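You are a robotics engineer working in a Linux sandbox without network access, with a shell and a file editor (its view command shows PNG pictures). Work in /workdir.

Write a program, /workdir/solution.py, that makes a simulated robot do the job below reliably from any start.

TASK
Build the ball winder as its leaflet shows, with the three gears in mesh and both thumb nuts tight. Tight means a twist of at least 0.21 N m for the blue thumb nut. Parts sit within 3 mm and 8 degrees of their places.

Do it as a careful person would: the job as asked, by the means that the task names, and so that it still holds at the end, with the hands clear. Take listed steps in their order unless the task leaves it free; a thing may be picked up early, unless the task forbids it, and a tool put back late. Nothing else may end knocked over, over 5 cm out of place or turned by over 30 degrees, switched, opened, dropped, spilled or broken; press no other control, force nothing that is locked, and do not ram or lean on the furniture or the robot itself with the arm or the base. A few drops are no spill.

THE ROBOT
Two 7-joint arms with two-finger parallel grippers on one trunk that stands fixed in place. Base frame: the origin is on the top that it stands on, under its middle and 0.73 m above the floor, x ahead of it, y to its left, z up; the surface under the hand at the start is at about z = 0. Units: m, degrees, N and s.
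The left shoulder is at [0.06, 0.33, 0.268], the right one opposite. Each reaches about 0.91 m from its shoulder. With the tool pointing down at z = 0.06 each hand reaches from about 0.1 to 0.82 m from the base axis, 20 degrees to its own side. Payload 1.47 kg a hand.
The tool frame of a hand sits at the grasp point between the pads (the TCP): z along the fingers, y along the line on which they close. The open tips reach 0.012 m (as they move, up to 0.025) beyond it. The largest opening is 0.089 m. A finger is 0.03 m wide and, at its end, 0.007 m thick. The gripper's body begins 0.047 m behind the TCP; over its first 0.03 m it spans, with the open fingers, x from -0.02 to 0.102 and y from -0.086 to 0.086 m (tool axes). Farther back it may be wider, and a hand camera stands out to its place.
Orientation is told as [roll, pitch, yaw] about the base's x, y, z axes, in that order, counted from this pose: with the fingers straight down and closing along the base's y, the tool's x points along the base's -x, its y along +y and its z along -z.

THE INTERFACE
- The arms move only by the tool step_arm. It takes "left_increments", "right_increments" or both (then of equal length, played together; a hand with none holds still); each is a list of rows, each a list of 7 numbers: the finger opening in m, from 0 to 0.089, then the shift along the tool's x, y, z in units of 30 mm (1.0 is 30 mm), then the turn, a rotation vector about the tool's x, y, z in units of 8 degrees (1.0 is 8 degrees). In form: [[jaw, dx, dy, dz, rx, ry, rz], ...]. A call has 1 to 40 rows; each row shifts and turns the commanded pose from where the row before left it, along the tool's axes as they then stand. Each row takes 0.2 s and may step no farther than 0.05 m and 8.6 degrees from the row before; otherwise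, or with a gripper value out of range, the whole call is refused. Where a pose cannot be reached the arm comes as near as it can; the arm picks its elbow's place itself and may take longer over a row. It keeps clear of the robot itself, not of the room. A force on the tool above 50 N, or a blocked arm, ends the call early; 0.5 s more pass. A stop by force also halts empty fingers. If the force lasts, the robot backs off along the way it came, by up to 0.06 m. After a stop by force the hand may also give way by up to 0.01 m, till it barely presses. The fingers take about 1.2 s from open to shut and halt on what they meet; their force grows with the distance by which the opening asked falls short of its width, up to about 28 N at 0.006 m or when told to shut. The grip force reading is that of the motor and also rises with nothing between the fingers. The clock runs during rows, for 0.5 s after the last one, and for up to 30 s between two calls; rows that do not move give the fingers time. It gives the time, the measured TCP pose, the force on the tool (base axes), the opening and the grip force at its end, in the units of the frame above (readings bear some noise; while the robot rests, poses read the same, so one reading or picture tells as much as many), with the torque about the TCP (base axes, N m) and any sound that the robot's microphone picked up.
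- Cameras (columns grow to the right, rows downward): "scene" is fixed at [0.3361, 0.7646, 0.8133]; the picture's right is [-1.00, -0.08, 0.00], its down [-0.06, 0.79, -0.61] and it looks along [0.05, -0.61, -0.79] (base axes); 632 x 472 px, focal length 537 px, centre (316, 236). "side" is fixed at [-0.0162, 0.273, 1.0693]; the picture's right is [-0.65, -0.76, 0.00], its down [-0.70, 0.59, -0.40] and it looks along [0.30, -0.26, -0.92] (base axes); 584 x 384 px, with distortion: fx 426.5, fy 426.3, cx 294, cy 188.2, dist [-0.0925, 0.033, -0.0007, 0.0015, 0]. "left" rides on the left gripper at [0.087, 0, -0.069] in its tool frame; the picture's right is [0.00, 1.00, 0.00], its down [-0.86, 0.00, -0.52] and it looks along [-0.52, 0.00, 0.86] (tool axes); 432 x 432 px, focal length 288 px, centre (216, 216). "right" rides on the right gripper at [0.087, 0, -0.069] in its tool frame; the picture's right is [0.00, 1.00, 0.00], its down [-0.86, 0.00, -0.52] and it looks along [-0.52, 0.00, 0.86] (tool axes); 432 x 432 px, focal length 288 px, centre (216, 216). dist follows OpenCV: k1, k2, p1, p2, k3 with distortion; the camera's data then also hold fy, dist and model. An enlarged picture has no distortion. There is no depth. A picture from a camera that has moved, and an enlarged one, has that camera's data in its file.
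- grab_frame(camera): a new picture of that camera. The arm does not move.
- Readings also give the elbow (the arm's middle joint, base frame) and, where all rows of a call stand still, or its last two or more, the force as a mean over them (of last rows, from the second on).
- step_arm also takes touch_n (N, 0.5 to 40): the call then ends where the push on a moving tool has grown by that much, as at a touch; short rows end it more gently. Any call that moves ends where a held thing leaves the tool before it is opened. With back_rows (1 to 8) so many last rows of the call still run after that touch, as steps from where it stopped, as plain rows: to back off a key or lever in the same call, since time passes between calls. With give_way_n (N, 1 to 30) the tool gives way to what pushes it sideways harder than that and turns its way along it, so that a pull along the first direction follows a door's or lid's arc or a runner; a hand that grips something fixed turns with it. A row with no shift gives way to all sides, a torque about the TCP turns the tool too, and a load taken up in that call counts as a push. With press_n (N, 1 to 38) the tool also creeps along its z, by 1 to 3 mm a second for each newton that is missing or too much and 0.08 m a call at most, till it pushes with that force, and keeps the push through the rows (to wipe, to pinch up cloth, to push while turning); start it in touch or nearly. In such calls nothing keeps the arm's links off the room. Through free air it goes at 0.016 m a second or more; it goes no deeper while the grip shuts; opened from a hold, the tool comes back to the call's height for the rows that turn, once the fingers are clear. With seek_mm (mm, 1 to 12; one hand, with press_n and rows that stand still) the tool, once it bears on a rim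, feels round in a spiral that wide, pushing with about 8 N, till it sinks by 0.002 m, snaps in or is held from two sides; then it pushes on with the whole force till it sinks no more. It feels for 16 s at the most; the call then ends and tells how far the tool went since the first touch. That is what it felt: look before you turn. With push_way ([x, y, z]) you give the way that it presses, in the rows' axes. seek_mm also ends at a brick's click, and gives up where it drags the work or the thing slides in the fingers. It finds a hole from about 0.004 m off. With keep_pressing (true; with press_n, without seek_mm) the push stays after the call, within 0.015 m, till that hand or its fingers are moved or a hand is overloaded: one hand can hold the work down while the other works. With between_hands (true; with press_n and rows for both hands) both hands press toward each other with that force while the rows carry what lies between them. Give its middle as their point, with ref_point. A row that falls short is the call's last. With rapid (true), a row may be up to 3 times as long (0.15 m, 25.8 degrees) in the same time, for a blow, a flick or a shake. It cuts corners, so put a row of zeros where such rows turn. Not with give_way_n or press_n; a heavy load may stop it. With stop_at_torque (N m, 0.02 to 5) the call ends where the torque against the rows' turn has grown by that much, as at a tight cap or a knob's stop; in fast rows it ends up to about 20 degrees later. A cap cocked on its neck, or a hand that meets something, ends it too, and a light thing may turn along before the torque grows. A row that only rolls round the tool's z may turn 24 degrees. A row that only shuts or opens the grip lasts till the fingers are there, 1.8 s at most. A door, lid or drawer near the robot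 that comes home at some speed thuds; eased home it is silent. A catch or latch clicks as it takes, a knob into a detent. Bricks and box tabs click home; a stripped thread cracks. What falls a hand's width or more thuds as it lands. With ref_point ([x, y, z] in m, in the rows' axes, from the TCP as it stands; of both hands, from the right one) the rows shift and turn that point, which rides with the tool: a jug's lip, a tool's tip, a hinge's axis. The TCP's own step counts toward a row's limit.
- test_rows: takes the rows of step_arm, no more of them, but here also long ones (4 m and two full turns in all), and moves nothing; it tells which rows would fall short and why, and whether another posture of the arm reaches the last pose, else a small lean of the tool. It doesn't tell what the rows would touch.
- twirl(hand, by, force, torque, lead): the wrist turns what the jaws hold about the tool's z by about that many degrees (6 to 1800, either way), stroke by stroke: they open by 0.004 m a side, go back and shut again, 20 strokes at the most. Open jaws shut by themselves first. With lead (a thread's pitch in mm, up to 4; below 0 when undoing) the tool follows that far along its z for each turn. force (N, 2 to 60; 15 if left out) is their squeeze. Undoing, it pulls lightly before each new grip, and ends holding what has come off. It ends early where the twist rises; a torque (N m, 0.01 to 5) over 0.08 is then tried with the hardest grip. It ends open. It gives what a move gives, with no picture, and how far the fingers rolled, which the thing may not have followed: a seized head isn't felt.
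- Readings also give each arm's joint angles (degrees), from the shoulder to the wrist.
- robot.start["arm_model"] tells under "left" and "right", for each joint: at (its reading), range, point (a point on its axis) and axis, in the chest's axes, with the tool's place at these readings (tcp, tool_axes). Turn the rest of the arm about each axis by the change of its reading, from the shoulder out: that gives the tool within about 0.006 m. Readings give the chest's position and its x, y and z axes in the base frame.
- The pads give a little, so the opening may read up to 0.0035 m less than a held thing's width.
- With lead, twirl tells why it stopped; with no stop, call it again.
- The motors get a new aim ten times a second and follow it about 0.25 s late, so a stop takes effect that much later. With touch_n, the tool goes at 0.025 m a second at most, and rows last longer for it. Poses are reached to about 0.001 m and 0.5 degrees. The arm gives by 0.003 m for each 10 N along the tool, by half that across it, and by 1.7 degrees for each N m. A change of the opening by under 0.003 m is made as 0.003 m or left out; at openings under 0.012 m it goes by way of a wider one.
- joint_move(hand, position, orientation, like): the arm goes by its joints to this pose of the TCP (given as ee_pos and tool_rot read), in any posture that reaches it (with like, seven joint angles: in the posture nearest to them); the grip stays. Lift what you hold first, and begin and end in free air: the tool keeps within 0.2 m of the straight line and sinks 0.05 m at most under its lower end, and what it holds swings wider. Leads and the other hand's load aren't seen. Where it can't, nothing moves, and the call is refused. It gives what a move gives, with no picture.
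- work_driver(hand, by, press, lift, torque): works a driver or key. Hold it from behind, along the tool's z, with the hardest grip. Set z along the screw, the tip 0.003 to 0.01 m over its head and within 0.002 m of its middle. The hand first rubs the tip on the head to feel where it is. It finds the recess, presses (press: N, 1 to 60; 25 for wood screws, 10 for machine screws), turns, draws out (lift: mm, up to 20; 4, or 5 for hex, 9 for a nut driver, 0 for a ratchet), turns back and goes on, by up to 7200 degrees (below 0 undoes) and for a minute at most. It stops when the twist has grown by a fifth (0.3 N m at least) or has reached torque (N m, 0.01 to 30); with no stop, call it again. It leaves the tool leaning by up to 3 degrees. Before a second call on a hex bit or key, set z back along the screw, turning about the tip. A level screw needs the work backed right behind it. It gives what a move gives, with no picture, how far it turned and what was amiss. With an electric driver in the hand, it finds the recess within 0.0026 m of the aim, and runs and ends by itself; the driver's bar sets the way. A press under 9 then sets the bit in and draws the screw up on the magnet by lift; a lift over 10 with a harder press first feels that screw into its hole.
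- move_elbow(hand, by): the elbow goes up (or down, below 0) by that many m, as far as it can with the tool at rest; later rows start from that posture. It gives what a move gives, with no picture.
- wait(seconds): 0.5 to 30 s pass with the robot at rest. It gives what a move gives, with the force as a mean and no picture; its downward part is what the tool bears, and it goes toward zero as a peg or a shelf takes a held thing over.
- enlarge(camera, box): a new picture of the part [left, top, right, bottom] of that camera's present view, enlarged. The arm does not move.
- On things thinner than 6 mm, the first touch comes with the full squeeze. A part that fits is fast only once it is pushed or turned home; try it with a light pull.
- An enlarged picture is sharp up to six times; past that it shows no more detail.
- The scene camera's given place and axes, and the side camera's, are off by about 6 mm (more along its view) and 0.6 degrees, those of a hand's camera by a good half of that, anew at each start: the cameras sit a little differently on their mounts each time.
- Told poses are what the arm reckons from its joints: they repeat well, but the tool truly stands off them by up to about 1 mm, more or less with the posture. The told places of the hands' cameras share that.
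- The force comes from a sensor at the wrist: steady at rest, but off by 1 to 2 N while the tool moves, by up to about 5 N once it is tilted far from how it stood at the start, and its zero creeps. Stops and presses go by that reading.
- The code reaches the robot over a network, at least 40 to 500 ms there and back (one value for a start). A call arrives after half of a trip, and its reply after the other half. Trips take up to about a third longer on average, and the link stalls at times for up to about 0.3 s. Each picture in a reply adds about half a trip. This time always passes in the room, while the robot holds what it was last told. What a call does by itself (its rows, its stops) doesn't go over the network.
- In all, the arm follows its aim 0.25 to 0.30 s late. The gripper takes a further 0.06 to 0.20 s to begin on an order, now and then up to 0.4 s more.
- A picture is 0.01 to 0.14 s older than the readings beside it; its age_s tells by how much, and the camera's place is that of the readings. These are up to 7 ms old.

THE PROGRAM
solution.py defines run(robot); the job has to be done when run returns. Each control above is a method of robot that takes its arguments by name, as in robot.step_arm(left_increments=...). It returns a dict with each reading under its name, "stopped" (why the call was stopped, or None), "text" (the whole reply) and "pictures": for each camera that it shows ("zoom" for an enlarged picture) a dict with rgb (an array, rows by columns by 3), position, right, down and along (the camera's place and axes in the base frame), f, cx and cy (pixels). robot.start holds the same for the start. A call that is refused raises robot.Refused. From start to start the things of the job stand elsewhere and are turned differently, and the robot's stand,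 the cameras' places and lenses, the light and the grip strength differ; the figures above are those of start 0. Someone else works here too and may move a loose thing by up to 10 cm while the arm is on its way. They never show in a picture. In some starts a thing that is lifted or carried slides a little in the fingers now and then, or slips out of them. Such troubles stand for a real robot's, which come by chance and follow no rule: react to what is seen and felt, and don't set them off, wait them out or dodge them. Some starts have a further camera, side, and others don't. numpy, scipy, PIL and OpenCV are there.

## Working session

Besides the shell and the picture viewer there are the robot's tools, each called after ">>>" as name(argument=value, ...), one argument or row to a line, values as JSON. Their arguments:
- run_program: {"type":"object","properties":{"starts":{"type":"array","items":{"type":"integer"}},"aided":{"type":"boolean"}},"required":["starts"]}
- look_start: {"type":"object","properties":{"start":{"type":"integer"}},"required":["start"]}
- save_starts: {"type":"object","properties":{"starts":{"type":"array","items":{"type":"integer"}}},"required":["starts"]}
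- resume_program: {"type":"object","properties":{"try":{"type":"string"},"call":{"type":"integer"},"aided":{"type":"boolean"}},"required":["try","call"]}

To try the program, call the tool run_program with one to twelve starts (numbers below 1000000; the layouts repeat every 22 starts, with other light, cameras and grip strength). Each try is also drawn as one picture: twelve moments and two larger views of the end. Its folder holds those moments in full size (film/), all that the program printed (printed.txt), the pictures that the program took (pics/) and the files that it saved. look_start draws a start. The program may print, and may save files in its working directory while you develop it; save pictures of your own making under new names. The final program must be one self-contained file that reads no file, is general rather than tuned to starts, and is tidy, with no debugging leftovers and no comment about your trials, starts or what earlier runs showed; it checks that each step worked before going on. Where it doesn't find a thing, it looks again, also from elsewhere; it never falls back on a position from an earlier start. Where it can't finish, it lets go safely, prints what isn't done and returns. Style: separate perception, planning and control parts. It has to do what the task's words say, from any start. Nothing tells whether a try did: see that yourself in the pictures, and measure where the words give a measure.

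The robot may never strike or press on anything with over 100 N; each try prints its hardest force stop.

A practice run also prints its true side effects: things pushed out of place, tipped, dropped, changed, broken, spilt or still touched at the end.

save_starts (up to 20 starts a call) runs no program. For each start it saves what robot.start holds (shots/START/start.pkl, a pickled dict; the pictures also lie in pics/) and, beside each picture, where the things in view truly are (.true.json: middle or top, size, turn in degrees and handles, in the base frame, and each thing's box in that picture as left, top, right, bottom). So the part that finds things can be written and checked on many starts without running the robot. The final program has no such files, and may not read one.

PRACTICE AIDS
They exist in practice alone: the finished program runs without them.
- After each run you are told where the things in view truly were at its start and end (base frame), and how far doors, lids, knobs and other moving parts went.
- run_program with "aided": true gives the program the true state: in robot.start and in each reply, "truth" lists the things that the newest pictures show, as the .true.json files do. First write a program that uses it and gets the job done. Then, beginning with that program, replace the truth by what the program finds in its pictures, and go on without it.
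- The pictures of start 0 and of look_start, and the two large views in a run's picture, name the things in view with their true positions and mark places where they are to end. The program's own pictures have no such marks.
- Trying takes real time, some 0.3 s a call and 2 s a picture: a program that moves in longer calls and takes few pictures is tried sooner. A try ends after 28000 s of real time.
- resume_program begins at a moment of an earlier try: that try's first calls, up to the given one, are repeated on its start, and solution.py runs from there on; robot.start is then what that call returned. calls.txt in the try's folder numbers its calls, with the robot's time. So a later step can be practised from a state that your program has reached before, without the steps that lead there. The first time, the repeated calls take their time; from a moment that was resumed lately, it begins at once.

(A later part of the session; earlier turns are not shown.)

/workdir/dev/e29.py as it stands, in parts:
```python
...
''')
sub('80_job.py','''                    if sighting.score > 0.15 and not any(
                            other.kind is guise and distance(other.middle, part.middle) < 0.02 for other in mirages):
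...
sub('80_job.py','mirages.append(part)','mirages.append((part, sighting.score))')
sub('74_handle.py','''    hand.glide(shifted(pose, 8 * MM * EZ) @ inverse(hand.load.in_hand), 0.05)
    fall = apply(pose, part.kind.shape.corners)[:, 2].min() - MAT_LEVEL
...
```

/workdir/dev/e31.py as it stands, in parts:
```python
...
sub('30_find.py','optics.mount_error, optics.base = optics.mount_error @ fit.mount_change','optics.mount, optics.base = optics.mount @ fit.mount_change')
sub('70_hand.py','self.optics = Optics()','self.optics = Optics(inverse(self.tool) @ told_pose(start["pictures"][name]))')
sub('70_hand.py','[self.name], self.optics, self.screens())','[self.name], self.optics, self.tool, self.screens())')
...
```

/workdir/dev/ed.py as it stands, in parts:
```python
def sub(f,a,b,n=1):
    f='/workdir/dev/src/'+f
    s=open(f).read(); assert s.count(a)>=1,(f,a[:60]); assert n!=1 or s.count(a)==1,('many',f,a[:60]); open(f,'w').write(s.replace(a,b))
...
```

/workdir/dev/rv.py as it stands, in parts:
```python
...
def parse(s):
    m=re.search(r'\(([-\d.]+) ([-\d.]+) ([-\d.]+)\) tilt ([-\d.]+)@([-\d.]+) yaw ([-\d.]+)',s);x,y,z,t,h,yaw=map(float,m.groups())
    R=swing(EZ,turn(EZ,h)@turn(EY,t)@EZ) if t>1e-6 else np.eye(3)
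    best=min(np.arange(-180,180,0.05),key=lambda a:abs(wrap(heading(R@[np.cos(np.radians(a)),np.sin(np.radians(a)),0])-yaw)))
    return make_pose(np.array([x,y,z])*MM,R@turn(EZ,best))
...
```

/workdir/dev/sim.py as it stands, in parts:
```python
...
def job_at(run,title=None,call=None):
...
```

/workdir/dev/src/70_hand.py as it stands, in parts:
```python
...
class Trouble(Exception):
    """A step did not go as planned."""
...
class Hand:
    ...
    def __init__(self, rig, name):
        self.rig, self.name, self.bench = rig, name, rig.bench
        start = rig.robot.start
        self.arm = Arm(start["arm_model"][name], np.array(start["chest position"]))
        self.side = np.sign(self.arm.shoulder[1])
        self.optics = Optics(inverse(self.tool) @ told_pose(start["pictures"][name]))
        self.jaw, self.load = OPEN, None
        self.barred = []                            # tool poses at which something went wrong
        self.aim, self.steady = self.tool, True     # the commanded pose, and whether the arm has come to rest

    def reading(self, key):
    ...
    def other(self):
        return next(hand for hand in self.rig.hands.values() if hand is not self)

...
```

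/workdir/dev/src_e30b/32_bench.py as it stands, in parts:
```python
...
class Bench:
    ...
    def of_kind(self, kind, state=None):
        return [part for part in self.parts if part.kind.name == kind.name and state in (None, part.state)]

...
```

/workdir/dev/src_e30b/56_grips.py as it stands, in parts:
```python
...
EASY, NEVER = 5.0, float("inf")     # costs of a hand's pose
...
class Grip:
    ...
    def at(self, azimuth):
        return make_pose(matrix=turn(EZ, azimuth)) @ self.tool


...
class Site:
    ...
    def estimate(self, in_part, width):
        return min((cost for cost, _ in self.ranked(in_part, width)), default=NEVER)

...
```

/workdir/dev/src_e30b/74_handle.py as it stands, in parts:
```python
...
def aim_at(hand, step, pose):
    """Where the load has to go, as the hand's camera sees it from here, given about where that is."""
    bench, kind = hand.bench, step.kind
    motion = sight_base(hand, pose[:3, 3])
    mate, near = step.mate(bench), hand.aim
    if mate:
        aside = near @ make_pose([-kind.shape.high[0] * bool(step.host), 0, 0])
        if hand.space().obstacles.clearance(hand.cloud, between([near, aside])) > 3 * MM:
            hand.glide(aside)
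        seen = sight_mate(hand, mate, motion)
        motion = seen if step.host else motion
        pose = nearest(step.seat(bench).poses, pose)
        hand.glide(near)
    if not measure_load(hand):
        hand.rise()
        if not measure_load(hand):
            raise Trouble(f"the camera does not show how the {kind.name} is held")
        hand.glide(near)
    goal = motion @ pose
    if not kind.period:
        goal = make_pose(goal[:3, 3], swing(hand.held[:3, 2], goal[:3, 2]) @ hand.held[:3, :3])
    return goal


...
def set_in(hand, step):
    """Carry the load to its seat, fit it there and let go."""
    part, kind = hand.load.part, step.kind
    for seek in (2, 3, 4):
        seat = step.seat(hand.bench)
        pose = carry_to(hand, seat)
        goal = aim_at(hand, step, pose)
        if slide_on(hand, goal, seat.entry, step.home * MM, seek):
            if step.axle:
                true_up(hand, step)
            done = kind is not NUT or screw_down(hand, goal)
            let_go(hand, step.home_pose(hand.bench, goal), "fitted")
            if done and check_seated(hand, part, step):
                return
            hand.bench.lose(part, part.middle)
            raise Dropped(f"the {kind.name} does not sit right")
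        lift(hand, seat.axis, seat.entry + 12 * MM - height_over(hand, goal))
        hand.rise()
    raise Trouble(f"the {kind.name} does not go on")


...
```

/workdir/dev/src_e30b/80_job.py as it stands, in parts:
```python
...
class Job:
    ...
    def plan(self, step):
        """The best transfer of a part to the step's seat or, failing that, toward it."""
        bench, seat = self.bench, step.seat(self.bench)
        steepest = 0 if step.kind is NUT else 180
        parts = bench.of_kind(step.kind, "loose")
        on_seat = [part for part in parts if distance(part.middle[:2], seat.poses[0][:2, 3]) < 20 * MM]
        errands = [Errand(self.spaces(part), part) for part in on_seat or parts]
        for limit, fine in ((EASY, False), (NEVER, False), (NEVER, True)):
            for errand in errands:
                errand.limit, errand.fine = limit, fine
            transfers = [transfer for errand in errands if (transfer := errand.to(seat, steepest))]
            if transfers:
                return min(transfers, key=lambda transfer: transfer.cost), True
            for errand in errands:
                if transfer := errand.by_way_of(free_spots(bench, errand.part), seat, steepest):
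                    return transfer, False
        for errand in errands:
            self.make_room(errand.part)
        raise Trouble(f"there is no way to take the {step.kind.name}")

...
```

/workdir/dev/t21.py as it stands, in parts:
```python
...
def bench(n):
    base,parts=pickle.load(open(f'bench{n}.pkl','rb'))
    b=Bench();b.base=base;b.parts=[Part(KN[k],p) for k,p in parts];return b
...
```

View /tmp/m.png

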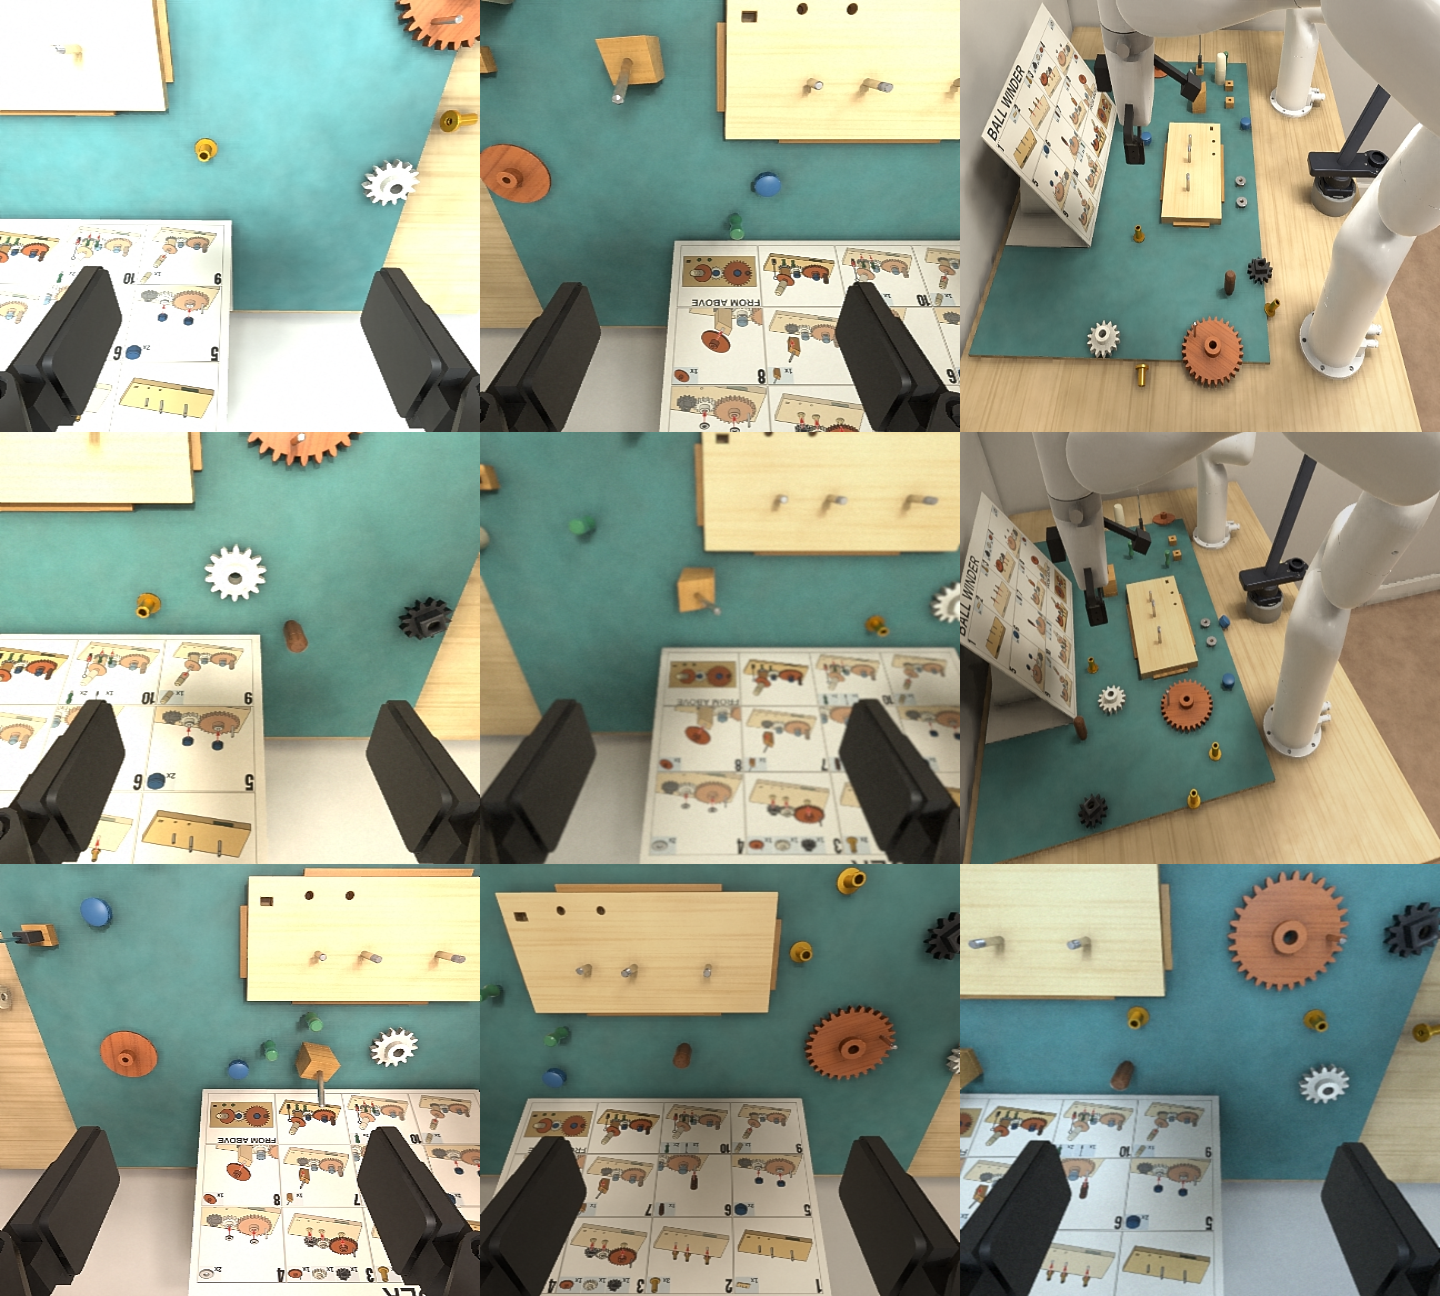

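```bash
cd /workdir/dev; sed -n '120,400p' src/56_grips.py
```

```text
    posture: np.ndarray     # at the start of the way in
    high: np.ndarray
    near: np.ndarray
    contact: np.ndarray
    lift: np.ndarray
    part_pose: np.ndarray


class Site:
    """Where a part is taken up or set down; it may have any of several poses there.

    With the part the hand comes or goes along the lift, and without it along its fingers.
    """

    def __init__(self, space, kind, poses, lift, taking):
        self.space, self.kind, self.poses, self.lift, self.taking = space, kind, poses, lift, taking
        self._costs = {}

    @staticmethod
    def _key(tool, width):
        return width, *np.round(tool[:3, :3].ravel() * 7), *np.round(tool[:3, 3] / MM)

    def _cost(self, tool, width):
        key = self._key(tool, width)
        if key not in self._costs:
            self._costs[key] = self._rate(tool, width)
        return self._costs[key]

    def _rate(self, tool, width):
        """What it costs in comfort of the arm, room round the hand, lean, and the camera's view."""
        lean, obstacles = angle_between(tool[:3, 2], -EZ), self.space.obstacles
        if lean > MOST_LEAN or self.space.bars(tool) or any(
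                obstacles.clearance(jaw_cloud(opening), tool, 2 * MM) < LEAST_GAP
                for opening in (width - MM, width + JAW_PLAY)):
            return NEVER
        gap = obstacles.clearance(jaw_cloud(width + JAW_PLAY), shifted(tool, 9 * MM * EZ), 10 * MM)
        sight = apply(tool, np.linspace(CAMERA_IN_TOOL[:3, 3], 0, 8))
        blind = self.space.things.distances(np.vstack([sight[:-2], sight + self.lift])).min() < 4 * MM
        glance = max(0, angle_between(tool[:3, :3] @ CAMERA_IN_TOOL[:3, 2], -EZ) - 35) * (not self.taking)
        return (min(self.space.postures(tool, step=5)[1], default=NEVER) + 3 * (1 - gap / (10 * MM)) ** 2
                + (lean / 50) ** 2 + (2 if self.taking else 5) * blind + min(glance / 20, 1.6) ** 2)

    def ranked(self, in_part, width):
        costs = [self._cost(pose @ in_part, width) for pose in self.poses]
        return [(costs[i], self.poses[i]) for i in np.argsort(costs) if costs[i] < NEVER]

    def estimate(self, in_part, width):
        return min((cost for cost, _ in self.ranked(in_part, width)), default=NEVER)

    def visit(self, in_part, width):
        """The easiest clear way in and out, or None."""
        for _, pose in self.ranked(in_part, width)[:6]:
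            if visit := self._visit(pose, in_part, width):
                return visit
            self._costs[self._key(pose @ in_part, width)] = NEVER
        return None

    def _visit(self, pose, in_part, width):
        space, contact = self.space, pose @ in_part
        empty, loaded = jaw_cloud(width + JAW_PLAY), loaded_cloud(self.kind, inverse(in_part), width)
        withdrawn, lifted = withdrawal(self.kind, pose, contact, width), shifted(contact, self.lift)
        empty_way = [contact, withdrawn, aloft(space, withdrawn, empty)]
        loaded_way = [contact, lifted, aloft(space, lifted, loaded)]
        own = Obstacles([block.at(pose) for block in self.kind.blocks])
        checks = [(space.obstacles, empty, empty_way), (space.obstacles, jaw_cloud(width), loaded_way),
                  (space.things, loaded, loaded_way[1:]), (own, empty, empty_way[0 if self.taking else 1:])]
        if any(things.clearance(cloud, between(way), 2 * MM) < 0.9 * LEAST_GAP for things, cloud, way in checks):
            return None
        for joints in space.postures(contact)[0][:40:4]:
            bare = space.follow(joints, between(empty_way, 40 * MM)[1:])
            laden = bare is not None and space.follow(joints, between(loaded_way, 40 * MM)[1:], loaded)
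            if bare is not None and laden is not None:
                path, (_, near, high) = (bare, empty_way) if self.taking else (laden, loaded_way)
                return Visit(path[-1], high, near, contact, self.lift, pose)
        return None


def pick_site(space, part):
    """The site of a part as it rests: it is lifted off the ground, or drawn off a pin."""
    things = space.things
    sunk = -things.distances(part.outline, slice(len(GROUND_BLOCKS))).min()
    pose, lift = shifted(part.pose, np.clip(sunk, 0, 3 * MM) * EZ), 30 * MM * EZ
    bore = things.distances(apply(pose, np.outer([3, 8, 13], EZ) * MM)).min(0)
    if part.tilt < 35 and bore.min() < -MM:
        lifts = [height * MM * things.blocks[bore.argmin()].pose[:3, 2] for height in range(30, 80, 10)]
        points = apply(pose, part_points(part.kind))
        lift = next((way for way in lifts if things.distances(points + way).min() > 6 * MM), lifts[-1])
    return Site(space, part.kind, [pose], lift, True)


def withdrawal(kind, pose, contact, width):
    """The tool drawn back along its fingers till their tips are clear of a part."""
    points = apply(inverse(contact) @ pose, part_points(kind))
    ahead = points[np.abs(points[:, 0]) < 22 * MM, 2].min()
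    return contact @ make_pose(-np.clip(tip_reach(width) + 10 * MM - ahead, 20 * MM, 75 * MM) * EZ)


@dataclass
class Seat:
    """Where a part goes: poses that are all as good, and how far above them it meets its pin or hole."""
    poses: list
    entry: float
    axis: np.ndarray

    @property
    def tilt(self):
        return angle_between(self.poses[0][:3, 2], EZ)

    def site(self, space, kind):
        return Site(space, kind, self.poses, self.axis * (self.entry + 12 * MM), False)


def resting_seat(kind, spot, tilt, toward=0.0):
    """A seat on bare ground, with the part's axis tilted this much toward a heading."""
    poses = []
    for spin in range(0, 360, 90 if tilt and kind.period and not kind.teeth else 15):
        matrix = turn(EZ, toward) @ turn(EY, tilt) @ turn(EZ, spin)
        offset = np.append((matrix @ kind.shape.middle)[:2], (kind.shape.corners @ matrix[2]).min())
        poses.append(make_pose(spot - offset, matrix))
    return Seat(poses, 15 * MM, EZ)


def resting_seats(kind, spots, tilt):
    """Such seats for all headings; a part that lies has one for each of its unlike sides."""
    seats = [resting_seat(kind, spot, tilt, toward) for spot in spots for toward in range(0, 360 if tilt else 1, 45)]
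    sides = int(max(kind.period, 90) / 90) if tilt in kind.lies else 1
    return [Seat(seat.poses[side::sides], seat.entry, seat.axis) for seat in seats for side in range(sides)]


def standing_seats(kind, spots):
    """Seats from which a part ends up standing: upright or, if it is squat, leaning on the mat or just clear of it."""
    foot = kind.shape.corners[kind.shape.corners[:, 2] < MM, 0].max()
    lean = min(np.degrees(np.arctan2(foot, kind.shape.middle[2])) / 2, 18)
    return [seat for tilt, fall in ((0, 0), (lean, 0), (lean, 12 * MM)) if kind.stands and (lean > 4 or not tilt)
            for seat in resting_seats(kind, [spot + fall * EZ for spot in spots], tilt)]


def tipping_seats(kind, spots):
    """Seats from which a part that was upside down topples toward upright, the most upright first."""
    return [seat for tilt in (60, 75, 90, 105) for fall in (0, 12 * MM)
            for seat in resting_seats(kind, [spot + fall * EZ for spot in spots], tilt)]


def seat_as_held(kind, spot, in_hand, width):
    """A seat on bare ground for a part in whatever way it hangs from upright fingers."""
    poses, points = [], loaded_cloud(kind, in_hand, width).fine
    for yaw in range(0, 360, 30):
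        tool = tool_down(yaw)
        poses.append(make_pose(spot + (2 * MM - (points @ tool[2]).min()) * EZ, tool) @ centred(in_hand))
    return Seat(poses, 15 * MM, EZ)


def free_spots(bench, part, count=3):
    """Places on the mat with room to set a part down and take it up again, the best first."""
    grid = np.array(list(itertools.product(np.arange(-0.1, 0.15, 0.02), np.arange(-0.36, 0.37, 0.02), [0])))
    spots = apply(bench.base, grid) * [1, 1, 0] + MAT_LEVEL * EZ
    things = Obstacles(bench.blocks(part)[len(GROUND_BLOCKS):])
    room = np.min([things.distances(spots + height * EZ).min(1) for height in (0.01, 0.05, 0.1)], axis=0)
    merit = (np.minimum(room, 0.06 + part.kind.shape.reach) - 0.08 * np.abs(spots[:, 0] - 0.36)
             - 0.015 * np.linalg.norm(spots - part.middle, axis=1))
    merit[room < part.kind.shape.reach + 8 * MM] = -NEVER
    chosen = []
    while len(chosen) < count and merit.max() > -NEVER:
        chosen.append(spots[merit.argmax()])
        merit[np.linalg.norm(spots - chosen[-1], axis=1) < 0.09] = -NEVER
    return chosen


@dataclass
class Transfer:
    """A part, the hand and grip that take it, and the seat that they take it to."""
    part: Part
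    hand: str
    in_part: np.ndarray
    width: float
    pick: Visit
    seat: Seat
    cost: float


class Errand:
    """Plans the moves of one part from where it lies, given each hand's space.

    Ways to take the part up that cost more than the limit are left out.  A fine search tries
    many more grips, for a part that is hemmed in.
    """

    def __init__(self, spaces, part):
        self.spaces, self.part, self.limit, self.fine = spaces, part, NEVER, False
        self.picks = {hand: pick_site(space, part) for hand, space in spaces.items()}
        self._takes = {}

    def takes(self, grip, hand):
        """The azimuths at which a hand may take the part up with a grip, and what each costs."""
        costs = {azimuth: self.picks[hand].estimate(grip.at(azimuth), grip.width)
                 for azimuth in self._takes.get((grip, hand), grip.azimuths)}
        self._takes[grip, hand] = {azimuth: cost for azimuth, cost in costs.items() if cost < NEVER}
        return self._takes[grip, hand]

    def to(self, seat, steepest=180):
        """The best transfer straight to a seat, or None."""
        kind, best = self.part.kind, None
        places = {hand: seat.site(space, kind) for hand, space in self.spaces.items()}
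        grips = grips_between(kind, self.part.tilt, seat.tilt, steepest, self.fine)
        for grip, hand in itertools.product(grips, HANDS):
            if best and best.cost < grip.cost + 3 and hand == HANDS[0]:
                break
            options = [(cost + grip.cost + places[hand].estimate(grip.at(azimuth), grip.width), azimuth)
                       for azimuth, cost in self.takes(grip, hand).items() if cost < self.limit]
            for cost, azimuth in sorted(options)[:5]:
                if cost >= (best.cost if best else NEVER):
                    break
                visit = self.picks[hand].visit(grip.at(azimuth), grip.width)
                if visit and places[hand].visit(grip.at(azimuth), grip.width):
                    best = Transfer(self.part, hand, grip.at(azimuth), grip.width, visit, seat, cost)
        return best

    def to_stand(self, spots):
        """A transfer that leaves the part standing at one of the spots, or None."""
        return next(filter(None, map(self.to, standing_seats(self.part.kind, spots))), None)

    def by_way_of(self, spots, seat, steepest):
        """The first transfer of a way to a seat that leads over one of the spots, or None."""
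        def leads_on(pose):
            return Errand(self.spaces, Part(kind, pose)).to(seat, steepest)

        def fresh(seats):
            return [seat for seat in seats if not any(np.allclose(seat.poses[0], pose) for pose in self.part.stopovers)]

        kind = self.part.kind
        if self.part.tilt > 120:
            return next(filter(None, map(self.to, tipping_seats(kind, spots[:2]))), None)
        footings = [spot for spot in spots if kind.stands and leads_on(resting_seat(kind, spot, 0).poses[0])]
        if transfer := self.to_stand(footings):
            return transfer
        for tilt in sorted(kind.lies, key=lambda tilt: abs(tilt - self.part.tilt)):
            for transfer in itertools.islice(filter(None, map(self.to, fresh(resting_seats(kind, spots, tilt)))), 24):
                pose = transfer.seat.poses[0]
                if leads_on(pose) or Errand(self.spaces, Part(kind, pose)).to_stand(footings[:1]):
                    return transfer
        return None


@dataclass
class Shove:
    """From their start, shut fingertips meet a part along the approach, and then move it along the way."""
    hand: str
    posture: np.ndarray     # above the start
    start: np.ndarray
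    approach: np.ndarray
    way: np.ndarray
    cost: float


def elbow_room(space, points):
    """For each point, how much room a hand has there and a little above."""
    standing = slice(len(GROUND_BLOCKS), None)
    return sum(np.minimum(space.obstacles.distances(points + height * EZ, standing).min(1), most)
               for height, most in ((0, 0.04), (0.06, 0.09)))


def ways_out(space, part):
    """Shifts over the ground that nothing hinders, first those that give a part the most room."""
    def free(way):
        return all(space.things.distances(points + share * way).min() > least for share in np.linspace(0.05, 1, 20))

    def merit(way):
        broadside = np.ptp(body @ np.cross(unit(way), EZ)) - np.ptp(body @ unit(way))
        return elbow_room(space, body + way).min() + 0.3 * broadside - 0.08 * abs(part.middle[0] + way[0] - 0.36)

    points, body = apply(part.pose, part_points(part.kind)), apply(part.pose, part.kind.body.corners)
    points = points[points[:, 2] > points[:, 2].min() + 2.5 * MM]
    least = min(space.things.distances(points).min(), 0) - 0.5 * MM
    ways = [length * turn(EZ, angle) @ EX for angle in range(0, 360, 20) for length in (0.03, 0.055)]
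    return sorted(filter(free, ways), key=merit, reverse=True)


def shove_starts(space, part, way):
    """Tool poses, with their approaches, to push a part along a way from behind or else to drag it by its top."""
    cloud, own = jaw_cloud(0), Obstacles([block.at(part.pose) for block in part.kind.blocks])
    body, middle = apply(part.pose, part.kind.body.corners), apply(part.pose, part.kind.body.middle)
```

```bash
cd /workdir/dev; grep -n "EASY" src/*.py | head -3; sed -n 8,16p src/54_route.py; cat > e32.py <<'EOF'
from ed import *
sub('56_grips.py','''    Ways to take the part up that cost more than the limit are left out.  A fine search tries
    many more grips, for a part that is hemmed in.
    """

    def __init__(self, spaces, part):
        self.spaces, self.part, self.limit, self.fine = spaces, part, NEVER, False
''','''    Ways to take the part up that cost more than the limit are left out; a hand's handicap adds
    to their cost.  A fine search tries many more grips, for a part that is hemmed in.
    """

    def __init__(self, spaces, part):
        self.spaces, self.part, self.limit, self.fine = spaces, part, NEVER, False
        self.handicaps = dict.fromkeys(spaces, 0)
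''')
sub('56_grips.py','''.estimate(grip.at(azimuth), grip.width)
                 for azimuth in self._takes''','''.estimate(grip.at(azimuth), grip.width) + self.handicaps[hand]
                 for azimuth in self._takes''')
sub('70_hand.py','''        self.barred = []                            # tool poses at which something went wrong
''','''        self.barred = []                            # tool poses at which something went wrong
        self.misfits = 0                            # how often it could not get a part onto its seat
''')
sub('74_handle.py','''            raise Trouble(f"the camera does not show how the {kind.name} is held")''','''            hand.misfits += 1
            raise Trouble(f"the camera does not show how the {kind.name} is held")''')
sub('74_handle.py','''    raise Trouble(f"the {kind.name} does not go on")''','''    hand.misfits += 1
    raise Trouble(f"the {kind.name} does not go on")''')
sub('80_job.py','''        for limit, fine in ((EASY, False), (NEVER, False), (NEVER, True)):
            for errand in errands:
                errand.limit, errand.fine = limit, fine
''','''        handicaps = {name: 3 * hand.misfits for name, hand in self.hands.items()}
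        handicaps = {name: handicap - min(handicaps.values()) for name, handicap in handicaps.items()}
        for limit, fine in ((EASY, False), (NEVER, False), (NEVER, True)):
            for errand in errands:
                errand.limit, errand.fine, errand.handicaps = limit, fine, handicaps
''')
sub('80_job.py','''        handicaps = {name: 3 * hand.misfits for name, hand in self.hands.items()}
        handicaps = {name: handicap - min(handicaps.values()) for name, handicap in handicaps.items()}
''','''        handicaps = {name: 3 * max(hand.misfits - hand.other.misfits, 0) for name, hand in self.hands.items()}
''')
EOF
python3 e32.py; python3 build.py; cat > t_a.py <<'EOF'
from sim import *
job,step=job_at('036_start208',call=641)
for p in job.bench.of_kind(step.kind,'loose'): p.pose=rv.parse('(365.02 299.66 8.90) tilt 0.00@0 yaw -150.0')
for m in (0,1,2):
    job.hands['left'].misfits=m;t=time.time()
    tr,d=job.plan(step);print(m,tr.hand,d,tr.cost,time.time()-t)
EOF
python3 t_a.py; grep -n "NEVER =\|NEVER,.*=" src/*.py | head -2
```

```text
src/56_grips.py:7:EASY, NEVER = 5.0, float("inf")     # costs of a hand's pose
src/80_job.py:107:        for limit, fine in ((EASY, False), (NEVER, False), (NEVER, True)):
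class Space:
    """Where one arm may go, with the other arm standing as it does.

    Its things have their true sizes; its obstacles add the room that the robot leaves round itself.
    """
    TRAVEL_GAP = 14 * MM
    LINK_GAP = 12 * MM
    MOST_BEND = 159         # of the elbow

0 left True 2.2280228700344216 3.1873812675476074
1 right True 1.8908626645002833 5.918236255645752
2 right True 1.8908626645002833 4.300082445144653
src/56_grips.py:7:EASY, NEVER = 5.0, float("inf")     # costs of a hand's pose
```

>>> run_program(
  starts=[208,5026,5063,5036,5073,5079,5017,5067],
)

```text
start 208: the program ran to its end; ended at 1771 s after 892 calls; force stops 0; side effects: none; picture: runs/041_start208/film.png
truly, at the start (base frame, m): flanged brass bush middle [0.428, 0.399, 0.01], turned -30.0 degrees; flanged brass bush middle [0.172, 0.273, 0.019], turned -170.0 degrees; flanged brass bush middle [0.464, 0.122, 0.024], turned -14.0 degrees; large crank gear middle [0.296, 0.355, 0.035], turned 148.0 degrees; white idler gear middle [0.508, 0.34, 0.022], turned -146.0 degrees; black spool gear middle [0.193, 0.196, 0.023], turned 4.0 degrees; steel axle washer middle [0.225, 0.03, 0.019], turned -90.0 degrees; steel axle washer middle [0.225, -0.03, 0.019], turned -90.0 degrees; crank grip middle [0.261, 0.239, 0.037], turned 94.0 degrees; slanted spool head middle [0.339, -0.285, 0.064], turned 4.0 degrees; spool disc middle [0.466, -0.448, 0.019], turned -47.0 degrees; winding spool middle [0.272, -0.399, 0.048], turned -96.0 degrees; wire yarn guide middle [0.335, -0.44, 0.08], turned -90.0 degrees; green tension post middle [0.255, -0.455, 0.035], turned -47.0 degrees; green tension post middle [0.527, -0.191, 0.035], turned 122.0 degrees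; blue thumb nut middle [0.203, -0.217, 0.02], turned -104.0 degrees
truly, at the end (base frame, m): flanged brass bush middle [0.355, 0.011, 0.044], turned -154.0 degrees; flanged brass bush middle [0.355, -0.073, 0.044], turned -124.0 degrees; flanged brass bush middle [0.355, -0.126, 0.044], turned 152.0 degrees; large crank gear middle [0.355, 0.011, 0.059], turned -90.0 degrees; white idler gear middle [0.354, -0.073, 0.045], turned 90.0 degrees; black spool gear middle [0.355, -0.126, 0.047], turned 0.0 degrees; steel axle washer middle [0.355, 0.012, 0.06], turned -165.0 degrees; steel axle washer middle [0.355, -0.073, 0.06], turned 119.0 degrees; crank grip middle [0.354, 0.053, 0.072], turned -146.0 degrees; slanted spool head middle [0.355, -0.13, 0.104], turned -90.0 degrees; spool disc middle [0.355, -0.131, 0.114], turned -125.0 degrees; winding spool middle [0.355, -0.151, 0.158], turned -113.0 degrees; wire yarn guide middle [0.299, -0.186, 0.083], turned -90.0 degrees; green tension post middle [0.293, -0.1, 0.04], turned 118.0 degrees; green tension post middle [0.292, -0.143, 0.04], turned -163.0 degrees; blue thumb nut middle [0.355, 0.012, 0.072], turned 11.0 degrees
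The ball winder is built.

start 5026: the program ran to its end; ended at 1831 s after 900 calls; force stops 0; side effects: none; picture: runs/041_start5026/film.png
truly, at the start (base frame, m): flanged brass bush middle [0.428, 0.399, 0.01], turned -30.0 degrees; flanged brass bush middle [0.172, 0.273, 0.019], turned -170.0 degrees; flanged brass bush middle [0.464, 0.122, 0.024], turned -14.0 degrees; large crank gear middle [0.296, 0.355, 0.035], turned 148.0 degrees; white idler gear middle [0.508, 0.34, 0.022], turned -146.0 degrees; black spool gear middle [0.193, 0.196, 0.023], turned 4.0 degrees; steel axle washer middle [0.225, 0.03, 0.019], turned -90.0 degrees; steel axle washer middle [0.225, -0.03, 0.019], turned -90.0 degrees; crank grip middle [0.261, 0.239, 0.037], turned 94.0 degrees; slanted spool head middle [0.339, -0.285, 0.064], turned 4.0 degrees; spool disc middle [0.466, -0.448, 0.019], turned -47.0 degrees; winding spool middle [0.272, -0.399, 0.048], turned -96.0 degrees; wire yarn guide middle [0.335, -0.44, 0.08], turned -90.0 degrees; green tension post middle [0.255, -0.455, 0.035], turned -47.0 degrees; green tension post middle [0.527, -0.191, 0.035], turned 122.0 degrees; blue thumb nut middle [0.203, -0.217, 0.02], turned -104.0 degrees
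truly, at the end (base frame, m): flanged brass bush middle [0.355, 0.012, 0.044], turned -154.0 degrees; flanged brass bush middle [0.355, -0.073, 0.044], turned -124.0 degrees; flanged brass bush middle [0.356, -0.126, 0.044], turned -163.0 degrees; large crank gear middle [0.355, 0.011, 0.059], turned -90.0 degrees; white idler gear middle [0.355, -0.073, 0.045], turned 116.0 degrees; black spool gear middle [0.356, -0.126, 0.047], turned -1.0 degrees; steel axle washer middle [0.355, 0.012, 0.06], turned -135.0 degrees; steel axle washer middle [0.355, -0.073, 0.06], turned 120.0 degrees; crank grip middle [0.355, 0.052, 0.072], turned -55.0 degrees; slanted spool head middle [0.356, -0.13, 0.104], turned -91.0 degrees; spool disc middle [0.356, -0.13, 0.114], turned 177.0 degrees; winding spool middle [0.356, -0.151, 0.158], turned -113.0 degrees; wire yarn guide middle [0.3, -0.186, 0.083], turned -90.0 degrees; green tension post middle [0.294, -0.101, 0.04], turned 118.0 degrees; green tension post middle [0.293, -0.142, 0.04], turned -164.0 degrees; blue thumb nut middle [0.355, 0.012, 0.072], turned 175.0 degrees
The ball winder is built.

start 5063: the program ran to its end; ended at 1951 s after 1118 calls; force stops 0; side effects: none; picture: runs/041_start5063/film.png
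truly, at the start (base frame, m): flanged brass bush middle [0.305, 0.416, 0.024], turned -30.0 degrees; flanged brass bush middle [0.241, 0.343, 0.024], turned -70.0 degrees; flanged brass bush middle [0.477, 0.076, 0.024], turned -70.0 degrees; large crank gear middle [0.275, 0.227, 0.035], turned 171.0 degrees; white idler gear middle [0.439, 0.172, 0.022], turned -143.0 degrees; black spool gear middle [0.496, 0.385, 0.023], turned 120.0 degrees; steel axle washer middle [0.175, 0.08, 0.019], turned -90.0 degrees; steel axle washer middle [0.175, 0.02, 0.019], turned -90.0 degrees; crank grip middle [0.508, 0.236, 0.037], turned 73.0 degrees; slanted spool head middle [0.411, -0.16, 0.064], turned 90.0 degrees; spool disc middle [0.199, -0.454, 0.017], turned -29.0 degrees; winding spool middle [0.351, -0.426, 0.048], turned 88.0 degrees; wire yarn guide middle [0.285, -0.39, 0.08], turned -90.0 degrees; green tension post middle [0.333, -0.284, 0.035], turned 83.0 degrees; green tension post middle [0.231, -0.216, 0.035], turned 173.0 degrees; blue thumb nut middle [0.125, 0.027, 0.014], turned -25.0 degrees
truly, at the end (base frame, m): flanged brass bush middle [0.305, -0.023, 0.044], turned -180.0 degrees; flanged brass bush middle [0.305, 0.062, 0.044], turned -108.0 degrees; flanged brass bush middle [0.305, -0.076, 0.044], turned -175.0 degrees; large crank gear middle [0.305, 0.062, 0.059], turned -91.0 degrees; white idler gear middle [0.305, -0.023, 0.045], turned -115.0 degrees; black spool gear middle [0.305, -0.076, 0.047], turned 0.0 degrees; steel axle washer middle [0.305, -0.023, 0.06], turned -74.0 degrees; steel axle washer middle [0.305, 0.061, 0.06], turned -109.0 degrees; crank grip middle [0.306, 0.102, 0.072], turned 132.0 degrees; slanted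 spool head middle [0.305, -0.079, 0.104], turned -90.0 degrees; spool disc middle [0.305, -0.08, 0.114], turned 73.0 degrees; winding spool middle [0.305, -0.1, 0.158], turned 151.0 degrees; wire yarn guide middle [0.285, -0.39, 0.08], turned -90.0 degrees; green tension post middle [0.333, -0.284, 0.035], turned 83.0 degrees; green tension post middle [0.242, -0.092, 0.04], turned -82.0 degrees; blue thumb nut middle [0.305, 0.062, 0.072], turned 88.0 degrees
Stopped: the tension post does not lie as it did.  Not done: outer tension post, yarn guide.

start 5036: the program ran to its end; ended at 1803 s after 859 calls; force stops 0; side effects: none; picture: runs/041_start5036/film.png
truly, at the start (base frame, m): flanged brass bush middle [0.204, 0.228, 0.024], turned -16.0 degrees; flanged brass bush middle [0.462, 0.533, 0.019], turned -80.0 degrees; flanged brass bush middle [0.442, 0.273, 0.024], turned 34.0 degrees; large crank gear middle [0.35, 0.36, 0.035], turned -90.0 degrees; white idler gear middle [0.491, 0.15, 0.022], turned 56.0 degrees; black spool gear middle [0.388, 0.506, 0.023], turned 81.0 degrees; steel axle washer middle [0.225, 0.18, 0.019], turned -90.0 degrees; steel axle washer middle [0.225, 0.12, 0.019], turned -90.0 degrees; crank grip middle [0.211, 0.489, 0.037], turned 124.0 degrees; slanted spool head middle [0.51, 0.038, 0.064], turned -12.0 degrees; spool disc middle [0.506, -0.222, 0.019], turned -5.0 degrees; winding spool middle [0.411, -0.401, 0.016], turned 176.0 degrees; wire yarn guide middle [0.335, -0.29, 0.08], turned -90.0 degrees; green tension post middle [0.484, -0.023, 0.035], turned 76.0 degrees; green tension post middle [0.44, 0.028, 0.035], turned 77.0 degrees; blue thumb nut middle [0.527, -0.066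, 0.02], turned 156.0 degrees
truly, at the end (base frame, m): flanged brass bush middle [0.355, 0.162, 0.044], turned -106.0 degrees; flanged brass bush middle [0.355, 0.077, 0.044], turned 167.0 degrees; flanged brass bush middle [0.355, 0.025, 0.044], turned 167.0 degrees; large crank gear middle [0.355, 0.162, 0.059], turned -91.0 degrees; white idler gear middle [0.356, 0.078, 0.045], turned -141.0 degrees; black spool gear middle [0.356, 0.025, 0.047], turned -180.0 degrees; steel axle washer middle [0.355, 0.162, 0.06], turned 134.0 degrees; steel axle washer middle [0.355, 0.077, 0.06], turned -90.0 degrees; crank grip middle [0.356, 0.203, 0.072], turned -41.0 degrees; slanted spool head middle [0.356, 0.021, 0.104], turned -90.0 degrees; spool disc middle [0.356, 0.02, 0.114], turned -127.0 degrees; winding spool middle [0.356, 0.0, 0.158], turned -180.0 degrees; wire yarn guide middle [0.299, -0.036, 0.083], turned 91.0 degrees; green tension post middle [0.293, 0.05, 0.04], turned 1.0 degrees; green tension post middle [0.293, 0.008, 0.04], turned -62.0 degrees; blue thumb nut middle [0.355, 0.077, 0.072], turned -35.0 degrees
The ball winder is built.

start 5073: the program ran to its end; ended at 1628 s after 909 calls; force stops 0; side effects: none; picture: runs/041_start5073/film.png
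truly, at the start (base frame, m): flanged brass bush middle [0.217, 0.445, 0.024], turned 93.0 degrees; flanged brass bush middle [0.34, 0.22, 0.024], turned 70.0 degrees; flanged brass bush middle [0.264, 0.261, 0.024], turned -113.0 degrees; large crank gear middle [0.469, 0.301, 0.035], turned -68.0 degrees; white idler gear middle [0.489, 0.476, 0.02], turned 81.0 degrees; black spool gear middle [0.322, 0.387, 0.023], turned -47.0 degrees; steel axle washer middle [0.225, 0.13, 0.019], turned -90.0 degrees; steel axle washer middle [0.225, 0.07, 0.019], turned -90.0 degrees; crank grip middle [0.476, 0.076, 0.037], turned 137.0 degrees; slanted spool head middle [0.235, -0.331, 0.064], turned -71.0 degrees; spool disc middle [0.496, -0.341, 0.019], turned 105.0 degrees; winding spool middle [0.117, 0.07, 0.016], turned -94.0 degrees; wire yarn guide middle [0.335, -0.34, 0.08], turned -90.0 degrees; green tension post middle [0.445, -0.082, 0.035], turned -87.0 degrees; green tension post middle [0.385, -0.15, 0.035], turned -137.0 degrees; blue thumb nut middle [0.312, -0.228, 0.02], turned -88.0 degrees
truly, at the end (base frame, m): flanged brass bush middle [0.355, 0.112, 0.044], turned 64.0 degrees; flanged brass bush middle [0.355, -0.025, 0.044], turned 61.0 degrees; flanged brass bush middle [0.355, 0.027, 0.044], turned 158.0 degrees; large crank gear middle [0.355, 0.112, 0.059], turned -90.0 degrees; white idler gear middle [0.355, 0.027, 0.045], turned -90.0 degrees; black spool gear middle [0.355, -0.025, 0.047], turned 180.0 degrees; steel axle washer middle [0.355, 0.112, 0.06], turned -135.0 degrees; steel axle washer middle [0.355, 0.027, 0.06], turned -135.0 degrees; crank grip middle [0.355, 0.153, 0.072], turned -133.0 degrees; slanted spool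 head middle [0.356, -0.029, 0.104], turned -90.0 degrees; spool disc middle [0.356, -0.029, 0.114], turned 11.0 degrees; winding spool middle [0.356, -0.05, 0.158], turned -81.0 degrees; wire yarn guide middle [0.299, -0.086, 0.083], turned 89.0 degrees; green tension post middle [0.293, -0.042, 0.04], turned 18.0 degrees; green tension post middle [0.293, 0.0, 0.04], turned -152.0 degrees; blue thumb nut middle [0.355, 0.112, 0.072], turned -65.0 degrees
The ball winder is built.

start 5079: the program ran to its end; ended at 1715 s after 799 calls; force stops 0; side effects: none; picture: runs/041_start5079/film.png
truly, at the start (base frame, m): flanged brass bush middle [0.448, 0.359, 0.024], turned -48.0 degrees; flanged brass bush middle [0.446, 0.151, 0.024], turned -164.0 degrees; flanged brass bush middle [0.464, 0.505, 0.01], turned -1.0 degrees; large crank gear middle [0.35, 0.31, 0.035], turned -90.0 degrees; white idler gear middle [0.546, 0.389, 0.022], turned -154.0 degrees; black spool gear middle [0.344, 0.437, 0.023], turned 116.0 degrees; steel axle washer middle [0.225, 0.13, 0.019], turned -90.0 degrees; steel axle washer middle [0.225, 0.07, 0.019], turned -90.0 degrees; crank grip middle [0.52, 0.13, 0.037], turned 33.0 degrees; slanted spool head middle [0.518, -0.081, 0.064], turned 2.0 degrees; spool disc middle [0.472, -0.346, 0.019], turned 14.0 degrees; winding spool middle [0.301, -0.223, 0.048], turned 150.0 degrees; wire yarn guide middle [0.335, -0.34, 0.08], turned -90.0 degrees; green tension post middle [0.279, -0.163, 0.035], turned -4.0 degrees; green tension post middle [0.196, -0.314, 0.035], turned -132.0 degrees; blue thumb nut middle [0.361, -0.265, 0.02], turned 41.0 degrees
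truly, at the end (base frame, m): flanged brass bush middle [0.355, -0.026, 0.044], turned -33.0 degrees; flanged brass bush middle [0.355, 0.027, 0.044], turned 164.0 degrees; flanged brass bush middle [0.355, 0.112, 0.044], turned 169.0 degrees; large crank gear middle [0.355, 0.111, 0.059], turned -91.0 degrees; white idler gear middle [0.355, 0.027, 0.045], turned 38.0 degrees; black spool gear middle [0.355, -0.026, 0.047], turned 0.0 degrees; steel axle washer middle [0.355, 0.112, 0.06], turned -11.0 degrees; steel axle washer middle [0.355, 0.027, 0.06], turned -135.0 degrees; crank grip middle [0.355, 0.153, 0.072], turned -119.0 degrees; slanted spool head middle [0.356, -0.03, 0.104], turned -89.0 degrees; spool disc middle [0.356, -0.03, 0.114], turned -138.0 degrees; winding spool middle [0.356, -0.051, 0.158], turned 58.0 degrees; wire yarn guide middle [0.299, -0.086, 0.083], turned 89.0 degrees; green tension post middle [0.292, -0.042, 0.04], turned -165.0 degrees; green tension post middle [0.292, 0.0, 0.04], turned 47.0 degrees; blue thumb nut middle [0.355, 0.112, 0.072], turned -165.0 degrees
The ball winder is built.

start 5017: the program ran to its end; ended at 1729 s after 954 calls; force stops 0; side effects: none; picture: runs/041_start5017/film.png
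truly, at the start (base frame, m): flanged brass bush middle [0.208, 0.275, 0.024], turned 111.0 degrees; flanged brass bush middle [0.458, 0.159, 0.024], turned -129.0 degrees; flanged brass bush middle [0.171, 0.331, 0.019], turned 80.0 degrees; large crank gear middle [0.35, 0.26, 0.035], turned -90.0 degrees; white idler gear middle [0.443, 0.409, 0.022], turned -134.0 degrees; black spool gear middle [0.303, 0.433, 0.02], turned 96.0 degrees; steel axle washer middle [0.225, 0.08, 0.019], turned -90.0 degrees; steel axle washer middle [0.225, 0.02, 0.019], turned -90.0 degrees; crank grip middle [0.532, 0.338, 0.037], turned 111.0 degrees; slanted spool head middle [0.23, -0.423, 0.064], turned 152.0 degrees; spool disc middle [0.469, -0.273, 0.019], turned 93.0 degrees; winding spool middle [0.286, -0.23, 0.048], turned 104.0 degrees; wire yarn guide middle [0.335, -0.39, 0.08], turned -90.0 degrees; green tension post middle [0.466, -0.145, 0.035], turned 121.0 degrees; green tension post middle [0.472, -0.188, 0.035], turned -126.0 degrees; blue thumb nut middle [0.338, -0.188, 0.02], turned -62.0 degrees
truly, at the end (base frame, m): flanged brass bush middle [0.355, -0.022, 0.044], turned 52.0 degrees; flanged brass bush middle [0.355, -0.075, 0.044], turned 128.0 degrees; flanged brass bush middle [0.355, 0.063, 0.044], turned 114.0 degrees; large crank gear middle [0.355, 0.062, 0.059], turned -91.0 degrees; white idler gear middle [0.355, -0.022, 0.045], turned -116.0 degrees; black spool gear middle [0.355, -0.075, 0.047], turned -89.0 degrees; steel axle washer middle [0.355, -0.022, 0.06], turned 71.0 degrees; steel axle washer middle [0.355, 0.062, 0.06], turned 26.0 degrees; crank grip middle [0.356, 0.103, 0.072], turned 52.0 degrees; slanted spool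 head middle [0.355, -0.078, 0.104], turned -89.0 degrees; spool disc middle [0.355, -0.079, 0.114], turned -10.0 degrees; winding spool middle [0.355, -0.099, 0.158], turned 13.0 degrees; wire yarn guide middle [0.299, -0.135, 0.083], turned -89.0 degrees; green tension post middle [0.293, -0.092, 0.04], turned -134.0 degrees; green tension post middle [0.293, -0.05, 0.04], turned -124.0 degrees; blue thumb nut middle [0.355, 0.062, 0.072], turned 129.0 degrees
The ball winder is built.

start 5067: the program ran to its end; ended at 1787 s after 943 calls; force stops 0; side effects: none; picture: runs/041_start5067/film.png
truly, at the start (base frame, m): flanged brass bush middle [0.362, 0.376, 0.024], turned -94.0 degrees; flanged brass bush middle [0.473, 0.297, 0.024], turned -142.0 degrees; flanged brass bush middle [0.445, 0.126, 0.024], turned 73.0 degrees; large crank gear middle [0.331, 0.278, 0.035], turned -95.0 degrees; white idler gear middle [0.176, 0.41, 0.02], turned 88.0 degrees; black spool gear middle [0.212, 0.146, 0.023], turned -122.0 degrees; steel axle washer middle [0.225, 0.08, 0.019], turned -90.0 degrees; steel axle washer middle [0.225, 0.02, 0.019], turned -90.0 degrees; crank grip middle [0.495, 0.168, 0.037], turned 119.0 degrees; slanted spool head middle [0.431, -0.405, 0.064], turned 69.0 degrees; spool disc middle [0.531, -0.392, 0.019], turned -54.0 degrees; winding spool middle [0.322, -0.275, 0.048], turned -84.0 degrees; wire yarn guide middle [0.335, -0.39, 0.08], turned -90.0 degrees; green tension post middle [0.517, -0.289, 0.035], turned 119.0 degrees; green tension post middle [0.244, -0.123, 0.035], turned -45.0 degrees; blue thumb nut middle [0.21, -0.173, 0.02], turned 73.0 degrees
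truly, at the end (base frame, m): flanged brass bush middle [0.355, 0.062, 0.044], turned -79.0 degrees; flanged brass bush middle [0.355, -0.076, 0.044], turned 114.0 degrees; flanged brass bush middle [0.355, -0.023, 0.044], turned -107.0 degrees; large crank gear middle [0.355, 0.061, 0.059], turned -92.0 degrees; white idler gear middle [0.355, -0.024, 0.045], turned 118.0 degrees; black spool gear middle [0.354, -0.075, 0.047], turned -2.0 degrees; steel axle washer middle [0.354, -0.023, 0.06], turned -135.0 degrees; steel axle washer middle [0.355, 0.062, 0.06], turned 43.0 degrees; crank grip middle [0.356, 0.102, 0.072], turned -168.0 degrees; slanted spool head middle [0.354, -0.079, 0.104], turned -91.0 degrees; spool disc middle [0.354, -0.08, 0.114], turned -148.0 degrees; winding spool middle [0.354, -0.1, 0.158], turned -133.0 degrees; wire yarn guide middle [0.298, -0.136, 0.083], turned -89.0 degrees; green tension post middle [0.292, -0.05, 0.04], turned -31.0 degrees; green tension post middle [0.292, -0.092, 0.04], turned -136.0 degrees; blue thumb nut middle [0.355, 0.062, 0.072], turned -81.0 degrees
The ball winder is built.
```

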